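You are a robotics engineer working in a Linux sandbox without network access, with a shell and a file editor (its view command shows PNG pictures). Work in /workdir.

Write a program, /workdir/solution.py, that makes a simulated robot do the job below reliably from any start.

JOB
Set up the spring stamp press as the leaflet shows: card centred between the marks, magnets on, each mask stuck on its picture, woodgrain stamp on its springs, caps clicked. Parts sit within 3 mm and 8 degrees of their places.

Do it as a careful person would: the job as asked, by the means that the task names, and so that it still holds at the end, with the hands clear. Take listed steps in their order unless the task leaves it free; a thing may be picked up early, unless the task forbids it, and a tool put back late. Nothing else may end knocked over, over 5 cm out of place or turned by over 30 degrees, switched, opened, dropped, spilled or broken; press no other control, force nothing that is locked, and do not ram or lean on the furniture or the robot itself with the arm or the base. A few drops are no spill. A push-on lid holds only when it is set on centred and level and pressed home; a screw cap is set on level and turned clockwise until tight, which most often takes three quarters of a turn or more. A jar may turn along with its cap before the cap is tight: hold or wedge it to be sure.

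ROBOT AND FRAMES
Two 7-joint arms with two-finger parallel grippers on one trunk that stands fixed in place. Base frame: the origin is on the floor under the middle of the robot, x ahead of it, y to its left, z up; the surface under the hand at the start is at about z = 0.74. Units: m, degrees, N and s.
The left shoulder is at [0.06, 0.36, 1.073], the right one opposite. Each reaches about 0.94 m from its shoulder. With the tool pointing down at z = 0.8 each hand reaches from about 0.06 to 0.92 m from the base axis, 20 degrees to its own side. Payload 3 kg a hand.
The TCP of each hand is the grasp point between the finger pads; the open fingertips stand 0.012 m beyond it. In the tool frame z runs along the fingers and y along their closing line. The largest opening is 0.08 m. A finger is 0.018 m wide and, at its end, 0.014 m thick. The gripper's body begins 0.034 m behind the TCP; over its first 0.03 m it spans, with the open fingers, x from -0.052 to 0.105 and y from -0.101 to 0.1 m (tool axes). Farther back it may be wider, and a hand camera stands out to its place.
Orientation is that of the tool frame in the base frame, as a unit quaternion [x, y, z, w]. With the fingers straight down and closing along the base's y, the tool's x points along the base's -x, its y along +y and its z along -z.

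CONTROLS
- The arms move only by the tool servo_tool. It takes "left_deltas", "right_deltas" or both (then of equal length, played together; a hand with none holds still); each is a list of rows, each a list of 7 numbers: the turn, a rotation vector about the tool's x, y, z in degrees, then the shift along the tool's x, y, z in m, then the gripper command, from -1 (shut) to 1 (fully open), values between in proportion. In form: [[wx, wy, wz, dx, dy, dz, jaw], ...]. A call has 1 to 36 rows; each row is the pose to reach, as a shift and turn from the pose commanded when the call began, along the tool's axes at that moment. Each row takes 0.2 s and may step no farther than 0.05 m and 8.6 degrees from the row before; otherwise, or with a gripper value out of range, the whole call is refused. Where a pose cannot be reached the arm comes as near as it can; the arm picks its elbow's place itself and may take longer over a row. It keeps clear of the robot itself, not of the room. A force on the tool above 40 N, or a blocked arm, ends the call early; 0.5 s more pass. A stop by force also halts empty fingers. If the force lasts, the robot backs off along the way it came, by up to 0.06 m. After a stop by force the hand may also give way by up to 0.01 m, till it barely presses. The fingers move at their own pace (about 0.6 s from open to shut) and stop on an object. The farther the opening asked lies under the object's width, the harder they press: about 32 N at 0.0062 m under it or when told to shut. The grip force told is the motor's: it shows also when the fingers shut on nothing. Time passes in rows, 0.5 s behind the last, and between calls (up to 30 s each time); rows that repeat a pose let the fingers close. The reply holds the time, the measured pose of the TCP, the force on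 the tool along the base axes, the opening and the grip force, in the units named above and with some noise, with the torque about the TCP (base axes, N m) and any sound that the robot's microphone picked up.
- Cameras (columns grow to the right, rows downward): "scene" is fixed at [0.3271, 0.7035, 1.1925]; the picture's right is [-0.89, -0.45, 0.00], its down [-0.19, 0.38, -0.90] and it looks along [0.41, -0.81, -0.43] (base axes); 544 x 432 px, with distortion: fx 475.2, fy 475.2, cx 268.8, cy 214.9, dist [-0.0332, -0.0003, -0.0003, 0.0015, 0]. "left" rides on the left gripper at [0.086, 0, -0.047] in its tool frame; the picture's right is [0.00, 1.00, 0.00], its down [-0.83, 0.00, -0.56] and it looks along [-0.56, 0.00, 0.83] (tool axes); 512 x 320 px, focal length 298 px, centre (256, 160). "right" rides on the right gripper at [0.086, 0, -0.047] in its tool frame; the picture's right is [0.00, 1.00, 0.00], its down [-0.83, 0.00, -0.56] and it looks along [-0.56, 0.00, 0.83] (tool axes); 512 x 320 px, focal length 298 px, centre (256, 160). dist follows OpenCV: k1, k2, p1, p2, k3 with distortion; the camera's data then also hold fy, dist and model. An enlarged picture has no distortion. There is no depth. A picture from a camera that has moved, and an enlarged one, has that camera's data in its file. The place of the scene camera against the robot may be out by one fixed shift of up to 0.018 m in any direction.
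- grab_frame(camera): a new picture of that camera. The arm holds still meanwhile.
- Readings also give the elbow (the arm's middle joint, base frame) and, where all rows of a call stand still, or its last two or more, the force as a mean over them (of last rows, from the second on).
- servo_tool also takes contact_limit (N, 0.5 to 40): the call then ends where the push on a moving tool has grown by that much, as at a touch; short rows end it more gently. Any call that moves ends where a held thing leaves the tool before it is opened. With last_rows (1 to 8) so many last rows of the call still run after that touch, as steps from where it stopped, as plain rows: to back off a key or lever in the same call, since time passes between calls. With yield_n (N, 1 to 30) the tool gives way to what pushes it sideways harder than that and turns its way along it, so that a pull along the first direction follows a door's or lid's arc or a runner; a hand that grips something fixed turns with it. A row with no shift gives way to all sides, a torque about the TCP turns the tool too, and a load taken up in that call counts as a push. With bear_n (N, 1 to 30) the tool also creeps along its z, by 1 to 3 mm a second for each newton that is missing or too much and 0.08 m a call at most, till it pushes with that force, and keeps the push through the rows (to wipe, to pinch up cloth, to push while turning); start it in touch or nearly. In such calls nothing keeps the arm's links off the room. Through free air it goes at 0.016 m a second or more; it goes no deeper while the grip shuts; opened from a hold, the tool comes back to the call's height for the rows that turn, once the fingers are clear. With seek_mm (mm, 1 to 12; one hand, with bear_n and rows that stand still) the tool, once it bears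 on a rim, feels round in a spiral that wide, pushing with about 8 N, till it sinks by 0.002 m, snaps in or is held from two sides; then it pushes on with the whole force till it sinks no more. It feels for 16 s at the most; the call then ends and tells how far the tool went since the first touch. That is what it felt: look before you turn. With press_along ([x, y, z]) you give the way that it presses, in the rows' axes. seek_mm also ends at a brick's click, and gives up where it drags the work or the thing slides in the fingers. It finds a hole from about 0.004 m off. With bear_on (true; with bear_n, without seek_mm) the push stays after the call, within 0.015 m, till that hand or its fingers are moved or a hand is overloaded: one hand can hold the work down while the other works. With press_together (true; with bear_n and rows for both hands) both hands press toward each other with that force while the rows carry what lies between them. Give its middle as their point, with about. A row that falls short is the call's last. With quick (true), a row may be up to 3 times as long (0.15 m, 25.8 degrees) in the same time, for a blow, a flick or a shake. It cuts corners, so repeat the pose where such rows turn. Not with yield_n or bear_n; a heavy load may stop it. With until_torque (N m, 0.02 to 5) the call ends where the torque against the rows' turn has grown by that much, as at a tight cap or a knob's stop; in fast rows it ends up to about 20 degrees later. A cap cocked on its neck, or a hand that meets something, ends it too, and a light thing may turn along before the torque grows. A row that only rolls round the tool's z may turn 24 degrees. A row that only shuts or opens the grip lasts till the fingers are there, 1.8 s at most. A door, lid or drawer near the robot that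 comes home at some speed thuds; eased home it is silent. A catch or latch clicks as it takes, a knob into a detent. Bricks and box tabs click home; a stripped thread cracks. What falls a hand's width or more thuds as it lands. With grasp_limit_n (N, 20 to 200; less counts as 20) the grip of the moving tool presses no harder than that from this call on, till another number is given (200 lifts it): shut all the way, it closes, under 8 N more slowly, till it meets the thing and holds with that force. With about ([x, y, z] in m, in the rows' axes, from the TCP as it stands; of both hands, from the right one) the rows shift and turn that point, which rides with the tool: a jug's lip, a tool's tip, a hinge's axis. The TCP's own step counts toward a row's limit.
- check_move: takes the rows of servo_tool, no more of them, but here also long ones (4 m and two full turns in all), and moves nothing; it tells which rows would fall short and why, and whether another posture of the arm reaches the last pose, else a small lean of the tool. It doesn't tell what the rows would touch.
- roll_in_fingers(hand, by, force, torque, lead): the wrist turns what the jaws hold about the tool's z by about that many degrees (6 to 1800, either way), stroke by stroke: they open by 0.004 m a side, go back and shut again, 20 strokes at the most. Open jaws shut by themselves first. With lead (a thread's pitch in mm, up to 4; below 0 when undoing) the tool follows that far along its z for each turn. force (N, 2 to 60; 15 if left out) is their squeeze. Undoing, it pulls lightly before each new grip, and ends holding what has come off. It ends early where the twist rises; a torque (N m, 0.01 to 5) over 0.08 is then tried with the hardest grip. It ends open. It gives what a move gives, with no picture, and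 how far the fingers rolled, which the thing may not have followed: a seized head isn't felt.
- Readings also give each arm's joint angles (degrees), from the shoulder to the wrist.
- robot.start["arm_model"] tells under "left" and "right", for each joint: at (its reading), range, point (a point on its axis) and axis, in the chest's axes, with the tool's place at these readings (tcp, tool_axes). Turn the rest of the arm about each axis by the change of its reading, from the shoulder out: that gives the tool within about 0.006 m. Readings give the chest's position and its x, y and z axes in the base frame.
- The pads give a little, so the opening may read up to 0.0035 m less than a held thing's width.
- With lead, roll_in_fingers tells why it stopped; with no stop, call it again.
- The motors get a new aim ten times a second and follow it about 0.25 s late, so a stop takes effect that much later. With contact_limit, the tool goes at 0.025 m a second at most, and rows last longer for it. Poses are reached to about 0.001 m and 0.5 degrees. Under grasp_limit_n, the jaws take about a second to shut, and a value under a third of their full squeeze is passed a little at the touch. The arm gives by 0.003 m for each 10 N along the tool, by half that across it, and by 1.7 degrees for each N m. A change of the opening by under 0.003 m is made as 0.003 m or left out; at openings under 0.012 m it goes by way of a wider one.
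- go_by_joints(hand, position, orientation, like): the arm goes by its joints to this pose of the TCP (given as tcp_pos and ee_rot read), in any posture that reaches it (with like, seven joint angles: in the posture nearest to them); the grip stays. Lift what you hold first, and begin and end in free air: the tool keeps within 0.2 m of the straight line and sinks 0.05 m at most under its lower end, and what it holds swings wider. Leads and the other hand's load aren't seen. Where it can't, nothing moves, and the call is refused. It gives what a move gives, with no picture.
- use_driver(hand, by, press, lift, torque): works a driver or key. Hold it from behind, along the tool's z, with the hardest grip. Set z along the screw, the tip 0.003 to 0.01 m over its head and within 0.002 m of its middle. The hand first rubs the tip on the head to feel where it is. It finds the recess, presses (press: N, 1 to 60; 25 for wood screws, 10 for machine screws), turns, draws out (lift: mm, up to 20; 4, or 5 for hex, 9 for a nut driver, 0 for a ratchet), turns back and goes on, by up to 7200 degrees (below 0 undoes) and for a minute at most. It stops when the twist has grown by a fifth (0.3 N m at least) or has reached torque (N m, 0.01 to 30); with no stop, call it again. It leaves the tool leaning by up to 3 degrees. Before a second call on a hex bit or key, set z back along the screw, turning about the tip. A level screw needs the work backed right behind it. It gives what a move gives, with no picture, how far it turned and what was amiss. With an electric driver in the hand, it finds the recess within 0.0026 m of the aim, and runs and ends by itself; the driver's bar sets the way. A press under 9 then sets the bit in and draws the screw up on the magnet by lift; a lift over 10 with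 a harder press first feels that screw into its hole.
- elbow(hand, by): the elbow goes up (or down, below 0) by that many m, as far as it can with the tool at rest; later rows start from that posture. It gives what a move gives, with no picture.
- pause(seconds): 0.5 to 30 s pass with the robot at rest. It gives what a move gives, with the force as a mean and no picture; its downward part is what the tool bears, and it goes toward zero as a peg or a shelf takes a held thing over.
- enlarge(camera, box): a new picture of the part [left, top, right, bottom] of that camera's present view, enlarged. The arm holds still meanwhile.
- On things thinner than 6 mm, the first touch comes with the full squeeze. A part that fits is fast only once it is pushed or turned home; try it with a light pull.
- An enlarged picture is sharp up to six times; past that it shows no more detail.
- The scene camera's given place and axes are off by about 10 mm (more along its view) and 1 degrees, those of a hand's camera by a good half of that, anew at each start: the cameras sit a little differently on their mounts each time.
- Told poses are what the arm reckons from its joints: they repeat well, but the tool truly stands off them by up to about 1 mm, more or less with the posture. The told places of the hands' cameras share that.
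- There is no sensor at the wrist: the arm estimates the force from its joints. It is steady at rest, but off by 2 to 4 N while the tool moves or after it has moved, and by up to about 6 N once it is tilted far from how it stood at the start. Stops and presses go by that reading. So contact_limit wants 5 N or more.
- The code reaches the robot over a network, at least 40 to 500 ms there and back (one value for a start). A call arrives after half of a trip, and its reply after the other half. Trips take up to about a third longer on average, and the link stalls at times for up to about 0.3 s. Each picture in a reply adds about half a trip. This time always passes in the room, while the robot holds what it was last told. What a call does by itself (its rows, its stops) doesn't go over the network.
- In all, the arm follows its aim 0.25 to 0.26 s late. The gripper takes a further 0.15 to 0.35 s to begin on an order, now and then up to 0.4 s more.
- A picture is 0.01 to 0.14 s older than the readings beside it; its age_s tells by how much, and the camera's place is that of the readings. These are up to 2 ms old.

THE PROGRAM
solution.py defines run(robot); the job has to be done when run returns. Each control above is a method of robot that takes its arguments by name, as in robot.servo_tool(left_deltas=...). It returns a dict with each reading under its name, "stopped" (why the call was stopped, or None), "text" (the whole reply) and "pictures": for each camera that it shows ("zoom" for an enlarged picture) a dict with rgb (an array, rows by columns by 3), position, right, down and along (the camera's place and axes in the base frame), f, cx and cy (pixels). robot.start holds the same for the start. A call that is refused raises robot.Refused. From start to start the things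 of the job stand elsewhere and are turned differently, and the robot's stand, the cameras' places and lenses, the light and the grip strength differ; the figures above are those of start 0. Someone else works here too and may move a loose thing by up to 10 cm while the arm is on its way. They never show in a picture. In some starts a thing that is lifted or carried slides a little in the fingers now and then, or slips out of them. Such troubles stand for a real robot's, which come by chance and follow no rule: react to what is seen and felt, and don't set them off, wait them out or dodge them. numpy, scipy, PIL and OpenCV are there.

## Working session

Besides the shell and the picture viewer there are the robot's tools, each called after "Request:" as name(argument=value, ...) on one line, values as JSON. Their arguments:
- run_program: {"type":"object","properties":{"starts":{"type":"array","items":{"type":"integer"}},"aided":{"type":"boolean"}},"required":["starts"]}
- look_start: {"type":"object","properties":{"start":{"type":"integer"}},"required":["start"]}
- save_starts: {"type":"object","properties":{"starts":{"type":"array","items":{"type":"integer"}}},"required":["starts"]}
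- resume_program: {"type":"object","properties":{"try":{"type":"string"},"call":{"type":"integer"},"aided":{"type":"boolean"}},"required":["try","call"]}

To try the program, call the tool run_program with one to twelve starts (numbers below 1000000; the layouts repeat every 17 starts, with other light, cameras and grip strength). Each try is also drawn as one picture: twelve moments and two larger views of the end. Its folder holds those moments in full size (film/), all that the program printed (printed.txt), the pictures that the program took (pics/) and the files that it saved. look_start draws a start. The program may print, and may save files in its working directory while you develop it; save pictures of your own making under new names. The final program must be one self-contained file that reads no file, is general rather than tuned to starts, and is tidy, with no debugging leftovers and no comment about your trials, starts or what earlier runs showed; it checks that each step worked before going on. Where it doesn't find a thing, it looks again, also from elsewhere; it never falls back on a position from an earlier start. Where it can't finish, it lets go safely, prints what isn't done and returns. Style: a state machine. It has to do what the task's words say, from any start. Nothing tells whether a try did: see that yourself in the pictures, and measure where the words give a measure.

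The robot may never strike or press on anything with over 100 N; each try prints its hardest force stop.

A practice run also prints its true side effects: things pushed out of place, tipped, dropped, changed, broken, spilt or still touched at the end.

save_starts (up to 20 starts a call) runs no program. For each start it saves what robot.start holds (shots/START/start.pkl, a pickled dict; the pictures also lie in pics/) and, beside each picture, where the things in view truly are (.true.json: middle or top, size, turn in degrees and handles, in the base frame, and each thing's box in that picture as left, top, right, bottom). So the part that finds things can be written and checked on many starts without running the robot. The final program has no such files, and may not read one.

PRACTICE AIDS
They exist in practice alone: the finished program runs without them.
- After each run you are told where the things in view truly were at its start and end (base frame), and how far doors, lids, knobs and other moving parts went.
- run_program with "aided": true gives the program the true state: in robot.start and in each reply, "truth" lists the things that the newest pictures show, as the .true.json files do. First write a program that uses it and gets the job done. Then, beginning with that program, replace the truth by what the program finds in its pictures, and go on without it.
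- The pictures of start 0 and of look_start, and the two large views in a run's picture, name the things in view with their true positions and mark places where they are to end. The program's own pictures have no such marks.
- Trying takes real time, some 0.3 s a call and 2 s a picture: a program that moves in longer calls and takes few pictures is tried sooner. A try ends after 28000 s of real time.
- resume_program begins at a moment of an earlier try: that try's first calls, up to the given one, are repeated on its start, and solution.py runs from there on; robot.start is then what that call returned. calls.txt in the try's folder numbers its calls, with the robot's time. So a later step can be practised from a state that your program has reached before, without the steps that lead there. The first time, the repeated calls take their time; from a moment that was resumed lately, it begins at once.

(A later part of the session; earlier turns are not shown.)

Request:
run_program(starts=[7,10,0,1,3,12,6,13,15,4], aided=true)

```text
start 7: the program ran to its end; ended at 353 s after 185 calls; force stops 0; side effects: none; picture: runs/051_start7/film.png
truly, at the start (base frame, m): spring stamp press middle [0.662, 0.02, 0.773], turned -93.0 degrees; stamped card panel middle [0.535, 0.229, 0.764], turned -69.0 degrees; blue maple mask middle [0.776, 0.177, 0.756], turned -128.0 degrees; blue birch mask middle [0.809, 0.268, 0.756], turned -83.0 degrees; blue beech mask middle [0.789, 0.224, 0.756], turned -98.0 degrees; blue large acorn mask middle [0.748, 0.266, 0.756], turned -123.0 degrees; blue small acorn mask middle [0.728, 0.21, 0.756], turned -98.0 degrees; woodgrain stamp bar middle [0.688, -0.141, 0.776], turned -93.0 degrees; coil spring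 middle [0.681, -0.237, 0.764], turned -78.0 degrees; red knob magnet middle [0.573, -0.26, 0.758], turned -78.0 degrees; coil spring middle [0.692, -0.29, 0.764], turned -78.0 degrees; red knob magnet middle [0.585, -0.313, 0.758], turned -78.0 degrees; yellow post cap middle [0.627, -0.248, 0.757], turned -78.0 degrees; yellow post cap middle [0.628, -0.32, 0.757], turned 13.0 degrees; green beech leaf cut-out middle [0.725, 0.392, 0.787], turned -90.0 degrees; acorn cut-out middle [0.655, 0.392, 0.769], turned -90.0 degrees
truly, at the end (base frame, m): spring stamp press middle [0.662, 0.02, 0.773], turned -93.0 degrees; stamped card panel middle [0.535, 0.229, 0.764], turned -69.0 degrees; blue maple mask middle [0.776, 0.177, 0.756], turned -128.0 degrees; blue birch mask middle [0.809, 0.268, 0.756], turned -83.0 degrees; blue beech mask middle [0.789, 0.224, 0.756], turned -98.0 degrees; blue large acorn mask middle [0.748, 0.266, 0.756], turned -123.0 degrees; blue small acorn mask middle [0.728, 0.21, 0.756], turned -98.0 degrees; woodgrain stamp bar middle [0.662, 0.021, 0.8], turned -93.0 degrees; coil spring middle [0.761, 0.016, 0.768], turned -110.0 degrees; red knob magnet middle [0.573, -0.26, 0.758], turned -78.0 degrees; coil spring middle [0.562, 0.025, 0.768], turned -20.0 degrees; red knob magnet middle [0.585, -0.313, 0.758], turned -78.0 degrees; yellow post cap middle [0.755, -0.082, 0.749], turned 47.0 degrees; yellow post cap middle [0.628, -0.32, 0.757], turned 13.0 degrees; peg board middle [0.633, -0.275, 0.75], turned -78.0 degrees; acorn cut-out middle [0.585, 0.468, 0.769], turned -90.0 degrees
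far cap: DROP at [ 0.683 -0.136  0.845]
far cap: no grip on it is within reach and clear of its surroundings
far cap: no grip on it is within reach and clear of its surroundings
far cap: no grip on it is within reach and clear of its surroundings
far cap: no grip on it is within reach and clear of its surroundings
Not done: far cap, near cap

start 10: the program ran to its end; ended at 448 s after 303 calls; force stops 0; side effects: none; picture: runs/051_start10/film.png
truly, at the start (base frame, m): spring stamp press middle [0.665, 0.039, 0.773], turned -89.0 degrees; stamped card panel middle [0.656, 0.213, 0.764], turned -105.0 degrees; blue maple mask middle [0.825, 0.207, 0.756], turned -109.0 degrees; blue birch mask middle [0.846, 0.318, 0.755], turned -145.0 degrees; blue beech mask middle [0.822, 0.255, 0.756], turned -79.0 degrees; blue large acorn mask middle [0.77, 0.282, 0.756], turned -104.0 degrees; blue small acorn mask middle [0.769, 0.222, 0.756], turned -79.0 degrees; woodgrain stamp bar middle [0.718, -0.165, 0.766], turned 88.0 degrees; coil spring middle [0.803, -0.24, 0.764], turned -58.0 degrees; red knob magnet middle [0.71, -0.297, 0.758], turned -58.0 degrees; coil spring middle [0.832, -0.285, 0.764], turned -58.0 degrees; red knob magnet middle [0.738, -0.343, 0.758], turned -58.0 degrees; yellow post cap middle [0.756, -0.269, 0.757], turned -58.0 degrees; yellow post cap middle [0.785, -0.314, 0.757], turned -58.0 degrees; stamp rest middle [0.659, -0.116, 0.75], turned -91.0 degrees; peg board middle [0.771, -0.291, 0.75], turned -58.0 degrees
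truly, at the end (base frame, m): spring stamp press middle [0.665, 0.039, 0.773], turned -89.0 degrees; stamped card panel middle [0.656, 0.213, 0.764], turned -105.0 degrees; blue maple mask middle [0.825, 0.207, 0.756], turned -109.0 degrees; blue birch mask middle [0.846, 0.318, 0.755], turned -145.0 degrees; blue beech mask middle [0.822, 0.255, 0.756], turned -79.0 degrees; blue large acorn mask middle [0.77, 0.282, 0.756], turned -104.0 degrees; blue small acorn mask middle [0.769, 0.222, 0.756], turned -79.0 degrees; woodgrain stamp bar middle [0.665, 0.039, 0.8], turned 91.0 degrees; coil spring middle [0.765, 0.041, 0.768], turned -43.0 degrees; red knob magnet middle [0.71, -0.297, 0.758], turned -58.0 degrees; coil spring middle [0.565, 0.038, 0.768], turned -28.0 degrees; red knob magnet middle [0.738, -0.343, 0.758], turned -58.0 degrees; yellow post cap middle [0.765, 0.04, 0.802], turned -42.0 degrees; yellow post cap middle [1.001, -0.16, 0.749], turned -28.0 degrees; peg board middle [0.771, -0.291, 0.75], turned -58.0 degrees; stamp rest middle [0.659, -0.116, 0.75], turned -91.0 degrees
far cap: DROP at [ 0.778 -0.213  0.829]
far cap: the far cap did not go over its post
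far cap: the far cap did not go over its post
near cap: no grip on it is within reach and clear of its surroundings
near cap: no grip on it is within reach and clear of its surroundings
near cap: it is nowhere to be seen
near cap: no grip on it is within reach and clear of its surroundings
near cap: no grip on it is within reach and clear of its surroundings
Not done: near cap

start 0: the program ran to its end; ended at 343 s after 222 calls; force stops 0; side effects: none; picture: runs/051_start0/film.png
truly, at the start (base frame, m): spring stamp press middle [0.661, 0.039, 0.773], turned -93.0 degrees; stamped card panel middle [0.648, 0.239, 0.764], turned -120.0 degrees; blue maple mask middle [0.852, 0.18, 0.755], turned -123.0 degrees; blue birch mask middle [0.841, 0.291, 0.756], turned -57.0 degrees; blue beech mask middle [0.842, 0.243, 0.756], turned -72.0 degrees; blue large acorn mask middle [0.786, 0.263, 0.756], turned -97.0 degrees; blue small acorn mask middle [0.793, 0.204, 0.756], turned -72.0 degrees; woodgrain stamp bar middle [0.739, -0.128, 0.776], turned -84.0 degrees; coil spring middle [0.726, -0.242, 0.764], turned -68.0 degrees; red knob magnet middle [0.624, -0.283, 0.758], turned -68.0 degrees; coil spring middle [0.746, -0.293, 0.764], turned -68.0 degrees; red knob magnet middle [0.644, -0.333, 0.758], turned -68.0 degrees; yellow post cap middle [0.675, -0.262, 0.757], turned -68.0 degrees; yellow post cap middle [0.695, -0.313, 0.757], turned -68.0 degrees; acorn cut-out middle [0.705, 0.392, 0.769], turned -90.0 degrees; green beech leaf cut-out middle [0.775, 0.392, 0.787], turned -90.0 degrees
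truly, at the end (base frame, m): spring stamp press middle [0.661, 0.039, 0.773], turned -93.0 degrees; stamped card panel middle [0.648, 0.239, 0.764], turned -120.0 degrees; blue maple mask middle [0.852, 0.18, 0.755], turned -123.0 degrees; blue birch mask middle [0.841, 0.291, 0.756], turned -57.0 degrees; blue beech mask middle [0.842, 0.243, 0.756], turned -72.0 degrees; blue large acorn mask middle [0.786, 0.263, 0.756], turned -97.0 degrees; blue small acorn mask middle [0.793, 0.204, 0.756], turned -72.0 degrees; woodgrain stamp bar middle [0.661, 0.039, 0.8], turned -93.0 degrees; coil spring middle [0.562, 0.044, 0.768], turned -56.0 degrees; red knob magnet middle [0.624, -0.283, 0.758], turned -68.0 degrees; coil spring middle [0.761, 0.034, 0.768], turned -58.0 degrees; red knob magnet middle [0.644, -0.333, 0.758], turned -68.0 degrees; yellow post cap middle [0.43, 0.117, 0.749], turned -36.0 degrees; yellow post cap middle [0.933, -0.23, 0.749], turned 137.0 degrees; peg board middle [0.685, -0.288, 0.75], turned -68.0 degrees; acorn cut-out middle [0.635, 0.468, 0.769], turned -90.0 degrees
far cap: DROP at [ 0.719 -0.179  0.83 ]
far cap: DROP at [ 0.701 -0.171  0.844]
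far cap: no grip on it is within reach and clear of its surroundings
far cap: no grip on it is within reach and clear of its surroundings
far cap: no grip on it is within reach and clear of its surroundings
Not done: far cap, near cap

start 1: the program ran to its end; ended at 406 s after 249 calls; force stops 0; side effects: none; picture: runs/051_start1/film.png
truly, at the start (base frame, m): spring stamp press middle [0.607, -0.008, 0.773], turned -89.0 degrees; stamped card panel middle [0.517, 0.159, 0.764], turned -88.0 degrees; blue maple mask middle [0.722, 0.152, 0.756], turned -111.0 degrees; blue birch mask middle [0.727, 0.248, 0.756], turned -66.0 degrees; blue beech mask middle [0.72, 0.2, 0.756], turned -81.0 degrees; blue large acorn mask middle [0.668, 0.229, 0.756], turned -106.0 degrees; blue small acorn mask middle [0.666, 0.169, 0.756], turned -81.0 degrees; woodgrain stamp bar middle [0.669, -0.18, 0.776], turned -101.0 degrees; coil spring middle [0.702, -0.333, 0.764], turned -101.0 degrees; red knob magnet middle [0.6, -0.295, 0.758], turned 72.0 degrees; coil spring middle [0.692, -0.386, 0.764], turned -101.0 degrees; red knob magnet middle [0.584, -0.365, 0.758], turned -101.0 degrees; yellow post cap middle [0.648, -0.322, 0.757], turned -101.0 degrees; yellow post cap middle [0.638, -0.375, 0.757], turned -101.0 degrees; card rest middle [0.527, 0.159, 0.752], turned -88.0 degrees; stamp rest middle [0.669, -0.18, 0.75], turned -101.0 degrees
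truly, at the end (base frame, m): spring stamp press middle [0.607, -0.009, 0.773], turned -89.0 degrees; stamped card panel middle [0.517, 0.159, 0.764], turned -88.0 degrees; blue maple mask middle [0.722, 0.152, 0.756], turned -111.0 degrees; blue birch mask middle [0.727, 0.248, 0.756], turned -66.0 degrees; blue beech mask middle [0.72, 0.2, 0.756], turned -81.0 degrees; blue large acorn mask middle [0.668, 0.229, 0.756], turned -106.0 degrees; blue small acorn mask middle [0.666, 0.169, 0.756], turned -81.0 degrees; woodgrain stamp bar middle [0.606, -0.009, 0.8], turned -89.0 degrees; coil spring middle [0.707, -0.006, 0.768], turned -100.0 degrees; red knob magnet middle [0.6, -0.295, 0.758], turned 71.0 degrees; coil spring middle [0.507, -0.01, 0.768], turned -70.0 degrees; red knob magnet middle [0.584, -0.365, 0.758], turned -101.0 degrees; yellow post cap middle [0.507, -0.011, 0.802], turned -93.0 degrees; yellow post cap middle [0.707, -0.006, 0.802], turned 79.0 degrees; peg board middle [0.643, -0.349, 0.75], turned -101.0 degrees; acorn cut-out middle [0.605, 0.342, 0.769], turned -90.0 degrees
far cap: DROP at [ 0.691 -0.093  0.849]
near cap: the near cap is no longer where it was
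near cap: the fingers met something on their way to the near cap

start 3: the program ran to its end; ended at 669 s after 318 calls; force stops 0; side effects: none; picture: runs/051_start3/film.png
truly, at the start (base frame, m): spring stamp press middle [0.66, 0.022, 0.773], turned -96.0 degrees; stamped card panel middle [0.583, 0.214, 0.764], turned -67.0 degrees; blue maple mask middle [0.823, 0.18, 0.756], turned -115.0 degrees; blue birch mask middle [0.834, 0.275, 0.756], turned -70.0 degrees; blue beech mask middle [0.824, 0.228, 0.756], turned -85.0 degrees; blue large acorn mask middle [0.774, 0.26, 0.756], turned -110.0 degrees; blue small acorn mask middle [0.768, 0.2, 0.756], turned -85.0 degrees; woodgrain stamp bar middle [0.697, -0.134, 0.776], turned -91.0 degrees; coil spring middle [0.793, -0.284, 0.764], turned -95.0 degrees; red knob magnet middle [0.719, -0.221, 0.758], turned -123.0 degrees; coil spring middle [0.782, -0.327, 0.764], turned -123.0 degrees; red knob magnet middle [0.69, -0.267, 0.758], turned -123.0 degrees; yellow post cap middle [0.765, -0.252, 0.757], turned -123.0 degrees; yellow post cap middle [0.717, -0.295, 0.757], turned -122.0 degrees; stamp rest middle [0.697, -0.134, 0.75], turned -91.0 degrees; peg board middle [0.751, -0.274, 0.75], turned -123.0 degrees
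truly, at the end (base frame, m): spring stamp press middle [0.66, 0.022, 0.773], turned -96.0 degrees; stamped card panel middle [0.583, 0.214, 0.764], turned -67.0 degrees; blue maple mask middle [0.823, 0.18, 0.756], turned -115.0 degrees; blue birch mask middle [0.834, 0.275, 0.756], turned -70.0 degrees; blue beech mask middle [0.824, 0.228, 0.756], turned -85.0 degrees; blue large acorn mask middle [0.774, 0.26, 0.756], turned -110.0 degrees; blue small acorn mask middle [0.768, 0.2, 0.756], turned -85.0 degrees; woodgrain stamp bar middle [0.66, 0.021, 0.8], turned -96.0 degrees; coil spring middle [0.561, 0.032, 0.768], turned -106.0 degrees; red knob magnet middle [0.719, -0.221, 0.758], turned -123.0 degrees; coil spring middle [0.76, 0.012, 0.768], turned -99.0 degrees; red knob magnet middle [0.69, -0.267, 0.758], turned -123.0 degrees; yellow post cap middle [0.561, 0.032, 0.802], turned -69.0 degrees; yellow post cap middle [0.76, 0.012, 0.802], turned -68.0 degrees; peg board middle [0.751, -0.274, 0.75], turned -123.0 degrees; stamp rest middle [0.697, -0.134, 0.75], turned -91.0 degrees
far spring: DROP at [ 0.768 -0.065  0.835]

start 12: the program ran to its end; ended at 485 s after 262 calls; force stops 0; side effects: none; picture: runs/051_start12/film.png
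truly, at the start (base frame, m): spring stamp press middle [0.661, 0.013, 0.773], turned -90.0 degrees; stamped card panel middle [0.54, 0.236, 0.764], turned -104.0 degrees; blue maple mask middle [0.768, 0.208, 0.756], turned -114.0 degrees; blue birch mask middle [0.779, 0.303, 0.756], turned -69.0 degrees; blue beech mask middle [0.769, 0.256, 0.756], turned -84.0 degrees; blue large acorn mask middle [0.719, 0.287, 0.756], turned -109.0 degrees; blue small acorn mask middle [0.713, 0.227, 0.756], turned -84.0 degrees; woodgrain stamp bar middle [0.555, -0.136, 0.776], turned -86.0 degrees; coil spring middle [0.588, -0.231, 0.764], turned -75.0 degrees; red knob magnet middle [0.481, -0.259, 0.758], turned -75.0 degrees; coil spring middle [0.602, -0.283, 0.764], turned -75.0 degrees; red knob magnet middle [0.495, -0.311, 0.758], turned -75.0 degrees; yellow post cap middle [0.546, -0.227, 0.757], turned 58.0 degrees; yellow post cap middle [0.549, -0.297, 0.757], turned -75.0 degrees; acorn cut-out middle [0.655, 0.392, 0.769], turned -90.0 degrees; stamp rest middle [0.555, -0.136, 0.75], turned -86.0 degrees
truly, at the end (base frame, m): spring stamp press middle [0.661, 0.013, 0.773], turned -90.0 degrees; stamped card panel middle [0.54, 0.236, 0.764], turned -104.0 degrees; blue maple mask middle [0.768, 0.208, 0.756], turned -114.0 degrees; blue birch mask middle [0.779, 0.303, 0.756], turned -69.0 degrees; blue beech mask middle [0.769, 0.256, 0.756], turned -84.0 degrees; blue large acorn mask middle [0.719, 0.287, 0.756], turned -109.0 degrees; blue small acorn mask middle [0.713, 0.227, 0.756], turned -84.0 degrees; woodgrain stamp bar middle [0.661, 0.013, 0.8], turned -90.0 degrees; coil spring middle [0.56, 0.013, 0.768], turned -45.0 degrees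; coil spring middle [0.76, 0.012, 0.768], turned -16.0 degrees; yellow post cap middle [0.761, 0.012, 0.802], turned 118.0 degrees; yellow post cap middle [0.561, 0.013, 0.802], turned -37.0 degrees; peg board middle [0.542, -0.271, 0.75], turned -75.0 degrees; acorn cut-out middle [0.655, 0.392, 0.769], turned -90.0 degrees; toadstool cut-out middle [0.655, 0.468, 0.771], turned -90.0 degrees; stamp rest middle [0.555, -0.136, 0.75], turned -86.0 degrees
far cap: DROP at [ 0.611 -0.204  0.836]
near cap: the near cap did not go over its post
near cap: the near cap did not go over its post

start 6: the program ran to its end; ended at 531 s after 294 calls; force stops 0; side effects: none; picture: runs/051_start6/film.png
truly, at the start (base frame, m): spring stamp press middle [0.566, -0.064, 0.773], turned -84.0 degrees; stamped card panel middle [0.522, 0.169, 0.764], turned -94.0 degrees; blue maple mask middle [0.706, 0.092, 0.756], turned -117.0 degrees; blue birch mask middle [0.722, 0.187, 0.756], turned -72.0 degrees; blue beech mask middle [0.71, 0.14, 0.756], turned -87.0 degrees; blue large acorn mask middle [0.661, 0.174, 0.756], turned -112.0 degrees; blue small acorn mask middle [0.657, 0.1, 0.755], turned 130.0 degrees; woodgrain stamp bar middle [0.448, -0.3, 0.762], turned 7.0 degrees; coil spring middle [0.629, -0.338, 0.764], turned 71.0 degrees; red knob magnet middle [0.506, -0.327, 0.758], turned -89.0 degrees; coil spring middle [0.617, -0.378, 0.764], turned -89.0 degrees; red knob magnet middle [0.507, -0.381, 0.758], turned -89.0 degrees; yellow post cap middle [0.561, -0.325, 0.757], turned -89.0 degrees; yellow post cap middle [0.578, -0.38, 0.757], turned 168.0 degrees; stamp rest middle [0.574, -0.227, 0.75], turned -89.0 degrees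; green beech leaf cut-out middle [0.675, 0.292, 0.787], turned -90.0 degrees
truly, at the end (base frame, m): spring stamp press middle [0.566, -0.064, 0.773], turned -84.0 degrees; stamped card panel middle [0.566, -0.065, 0.756], turned -84.0 degrees; blue maple mask middle [0.608, -0.079, 0.765], turned -85.0 degrees; blue birch mask middle [0.567, -0.036, 0.765], turned -82.0 degrees; blue beech mask middle [0.556, -0.095, 0.765], turned -84.0 degrees; blue large acorn mask middle [0.526, -0.064, 0.765], turned -84.0 degrees; blue small acorn mask middle [0.508, -0.034, 0.765], turned -82.0 degrees; woodgrain stamp bar middle [0.448, -0.3, 0.762], turned 7.0 degrees; coil spring middle [0.629, -0.338, 0.764], turned 71.0 degrees; red knob magnet middle [0.516, -0.112, 0.767], turned -83.0 degrees; coil spring middle [0.617, -0.378, 0.764], turned -89.0 degrees; red knob magnet middle [0.617, -0.017, 0.767], turned 7.0 degrees; yellow post cap middle [0.561, -0.325, 0.757], turned -89.0 degrees; yellow post cap middle [0.578, -0.38, 0.757], turned 168.0 degrees; yellow birch leaf cut-out middle [0.675, 0.368, 0.786], turned -90.0 degrees; green beech leaf cut-out middle [0.675, 0.292, 0.787], turned -90.0 degrees

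start 13: the program ran to its end; ended at 556 s after 267 calls; force stops 0; side effects: none; picture: runs/051_start13/film.png
truly, at the start (base frame, m): spring stamp press middle [0.757, 0.022, 0.773], turned -83.0 degrees; stamped card panel middle [0.609, 0.216, 0.764], turned -100.0 degrees; blue maple mask middle [0.858, 0.189, 0.756], turned -101.0 degrees; blue birch mask middle [0.847, 0.285, 0.756], turned -56.0 degrees; blue beech mask middle [0.848, 0.236, 0.756], turned -71.0 degrees; blue large acorn mask middle [0.792, 0.256, 0.756], turned -96.0 degrees; blue small acorn mask middle [0.804, 0.206, 0.755], turned -154.0 degrees; woodgrain stamp bar middle [0.742, -0.147, 0.776], turned -91.0 degrees; coil spring middle [0.765, -0.25, 0.764], turned -100.0 degrees; red knob magnet middle [0.657, -0.231, 0.758], turned -100.0 degrees; coil spring middle [0.774, -0.292, 0.764], turned -160.0 degrees; red knob magnet middle [0.641, -0.269, 0.758], turned -76.0 degrees; yellow post cap middle [0.704, -0.228, 0.757], turned -2.0 degrees; yellow post cap middle [0.702, -0.294, 0.757], turned -100.0 degrees; peg board middle [0.707, -0.267, 0.75], turned -100.0 degrees; stamp rest middle [0.742, -0.147, 0.75], turned -91.0 degrees
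truly, at the end (base frame, m): spring stamp press middle [0.719, 0.018, 0.773], turned -84.0 degrees; stamped card panel middle [0.719, 0.017, 0.756], turned -83.0 degrees; blue maple mask middle [0.76, 0.004, 0.765], turned -84.0 degrees; blue birch mask middle [0.719, 0.046, 0.765], turned -84.0 degrees; blue beech mask middle [0.706, -0.014, 0.765], turned -83.0 degrees; blue large acorn mask middle [0.792, 0.257, 0.756], turned -96.0 degrees; blue small acorn mask middle [0.662, 0.048, 0.765], turned -82.0 degrees; woodgrain stamp bar middle [0.742, -0.147, 0.776], turned -91.0 degrees; coil spring middle [0.765, -0.25, 0.764], turned -100.0 degrees; red knob magnet middle [0.768, 0.066, 0.767], turned -78.0 degrees; coil spring middle [0.774, -0.292, 0.764], turned -160.0 degrees; red knob magnet middle [0.668, -0.03, 0.767], turned -84.0 degrees; yellow post cap middle [0.704, -0.228, 0.757], turned -2.0 degrees; yellow post cap middle [0.702, -0.294, 0.757], turned -100.0 degrees; card rest middle [0.617, 0.215, 0.752], turned -101.0 degrees; stamp rest middle [0.742, -0.147, 0.75], turned -91.0 degrees

start 15: the program ran to its end; ended at 545 s after 319 calls; force stops 0; side effects: none; picture: runs/051_start15/film.png
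truly, at the start (base frame, m): spring stamp press middle [0.661, 0.035, 0.773], turned -85.0 degrees; stamped card panel middle [0.552, 0.235, 0.764], turned -90.0 degrees; blue maple mask middle [0.783, 0.191, 0.756], turned -112.0 degrees; blue birch mask middle [0.789, 0.287, 0.756], turned -67.0 degrees; blue beech mask middle [0.782, 0.239, 0.756], turned -82.0 degrees; blue large acorn mask middle [0.713, 0.255, 0.755], turned -41.0 degrees; blue small acorn mask middle [0.717, 0.195, 0.755], turned -170.0 degrees; woodgrain stamp bar middle [0.662, -0.149, 0.776], turned -92.0 degrees; coil spring middle [0.686, -0.243, 0.764], turned -95.0 degrees; red knob magnet middle [0.576, -0.234, 0.758], turned -95.0 degrees; coil spring middle [0.682, -0.296, 0.764], turned -95.0 degrees; red knob magnet middle [0.593, -0.281, 0.758], turned 34.0 degrees; yellow post cap middle [0.618, -0.238, 0.757], turned -82.0 degrees; yellow post cap middle [0.627, -0.292, 0.757], turned -95.0 degrees; peg board middle [0.629, -0.265, 0.75], turned -95.0 degrees; stamp rest middle [0.662, -0.149, 0.75], turned -92.0 degrees
truly, at the end (base frame, m): spring stamp press middle [0.661, 0.035, 0.773], turned -85.0 degrees; stamped card panel middle [0.661, 0.033, 0.756], turned -85.0 degrees; blue maple mask middle [0.703, 0.019, 0.765], turned -85.0 degrees; blue birch mask middle [0.663, 0.062, 0.765], turned -85.0 degrees; blue beech mask middle [0.65, 0.004, 0.765], turned -86.0 degrees; blue large acorn mask middle [0.62, 0.034, 0.765], turned -84.0 degrees; blue small acorn mask middle [0.605, 0.066, 0.765], turned -83.0 degrees; woodgrain stamp bar middle [0.662, -0.149, 0.776], turned -92.0 degrees; coil spring middle [0.686, -0.243, 0.764], turned -95.0 degrees; red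 knob magnet middle [0.61, -0.012, 0.767], turned -105.0 degrees; coil spring middle [0.682, -0.296, 0.764], turned -95.0 degrees; red knob magnet middle [0.711, 0.082, 0.767], turned 160.0 degrees; yellow post cap middle [0.618, -0.238, 0.757], turned -82.0 degrees; yellow post cap middle [0.627, -0.292, 0.757], turned -95.0 degrees; acorn cut-out middle [0.655, 0.392, 0.769], turned -90.0 degrees; small slotted holder middle [0.655, 0.432, 0.747], turned -90.0 degrees
maple mask: no grip on it is within reach and clear of its surroundings

start 4: the program ran to its end; ended at 531 s after 311 calls; force stops 0; side effects: none; picture: runs/051_start4/film.png
truly, at the start (base frame, m): spring stamp press middle [0.611, -0.074, 0.773], turned -86.0 degrees; stamped card panel middle [0.442, 0.114, 0.764], turned -97.0 degrees; blue maple mask middle [0.722, 0.108, 0.756], turned -116.0 degrees; blue birch mask middle [0.736, 0.203, 0.756], turned -71.0 degrees; blue beech mask middle [0.725, 0.156, 0.756], turned -86.0 degrees; blue large acorn mask middle [0.667, 0.196, 0.755], turned 80.0 degrees; blue small acorn mask middle [0.671, 0.111, 0.755], turned 97.0 degrees; woodgrain stamp bar middle [0.548, -0.239, 0.776], turned -89.0 degrees; coil spring middle [0.738, -0.338, 0.764], turned -67.0 degrees; red knob magnet middle [0.636, -0.38, 0.758], turned -67.0 degrees; coil spring middle [0.759, -0.388, 0.764], turned -67.0 degrees; red knob magnet middle [0.657, -0.43, 0.758], turned -67.0 degrees; yellow post cap middle [0.687, -0.359, 0.757], turned -67.0 degrees; yellow post cap middle [0.708, -0.409, 0.757], turned -67.0 degrees; green beech leaf cut-out middle [0.675, 0.292, 0.787], turned -90.0 degrees; black mask tile middle [0.705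, 0.154, 0.743], turned -96.0 degrees
truly, at the end (base frame, m): spring stamp press middle [0.611, -0.074, 0.773], turned -86.0 degrees; stamped card panel middle [0.611, -0.074, 0.756], turned -86.0 degrees; blue maple mask middle [0.652, -0.089, 0.765], turned -86.0 degrees; blue birch mask middle [0.613, -0.045, 0.765], turned -86.0 degrees; blue beech mask middle [0.6, -0.103, 0.765], turned -86.0 degrees; blue large acorn mask middle [0.57, -0.072, 0.765], turned -86.0 degrees; blue small acorn mask middle [0.556, -0.04, 0.765], turned -87.0 degrees; woodgrain stamp bar middle [0.548, -0.239, 0.776], turned -89.0 degrees; coil spring middle [0.738, -0.338, 0.764], turned -67.0 degrees; red knob magnet middle [0.663, -0.029, 0.767], turned 41.0 degrees; coil spring middle [0.759, -0.388, 0.764], turned -67.0 degrees; red knob magnet middle [0.559, -0.119, 0.767], turned -94.0 degrees; yellow post cap middle [0.687, -0.359, 0.757], turned -67.0 degrees; yellow post cap middle [0.708, -0.409, 0.757], turned -67.0 degrees; yellow birch leaf cut-out middle [0.675, 0.368, 0.786], turned -90.0 degrees; green beech leaf cut-out middle [0.675, 0.292, 0.787], turned -90.0 degrees
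```

```bash
cd /workdir && ls runs | tail -20 && wc -l src/*.py
```

```text
050_start41
050_start42
050_start43
050_start44
050_start45
050_start46
050_start47
050_start48
050_start49
050_start50
051_start0
051_start1
051_start10
051_start12
051_start13
051_start15
051_start3
051_start4
051_start6
051_start7
   23 src/10_head.py
  102 src/20_geometry.py
  284 src/30_seeing.py
  393 src/40_things.py
   60 src/50_calibration.py
   97 src/55_bench.py
  336 src/60_arm.py
  490 src/70_steps.py
  340 src/80_job.py
 2125 total
```

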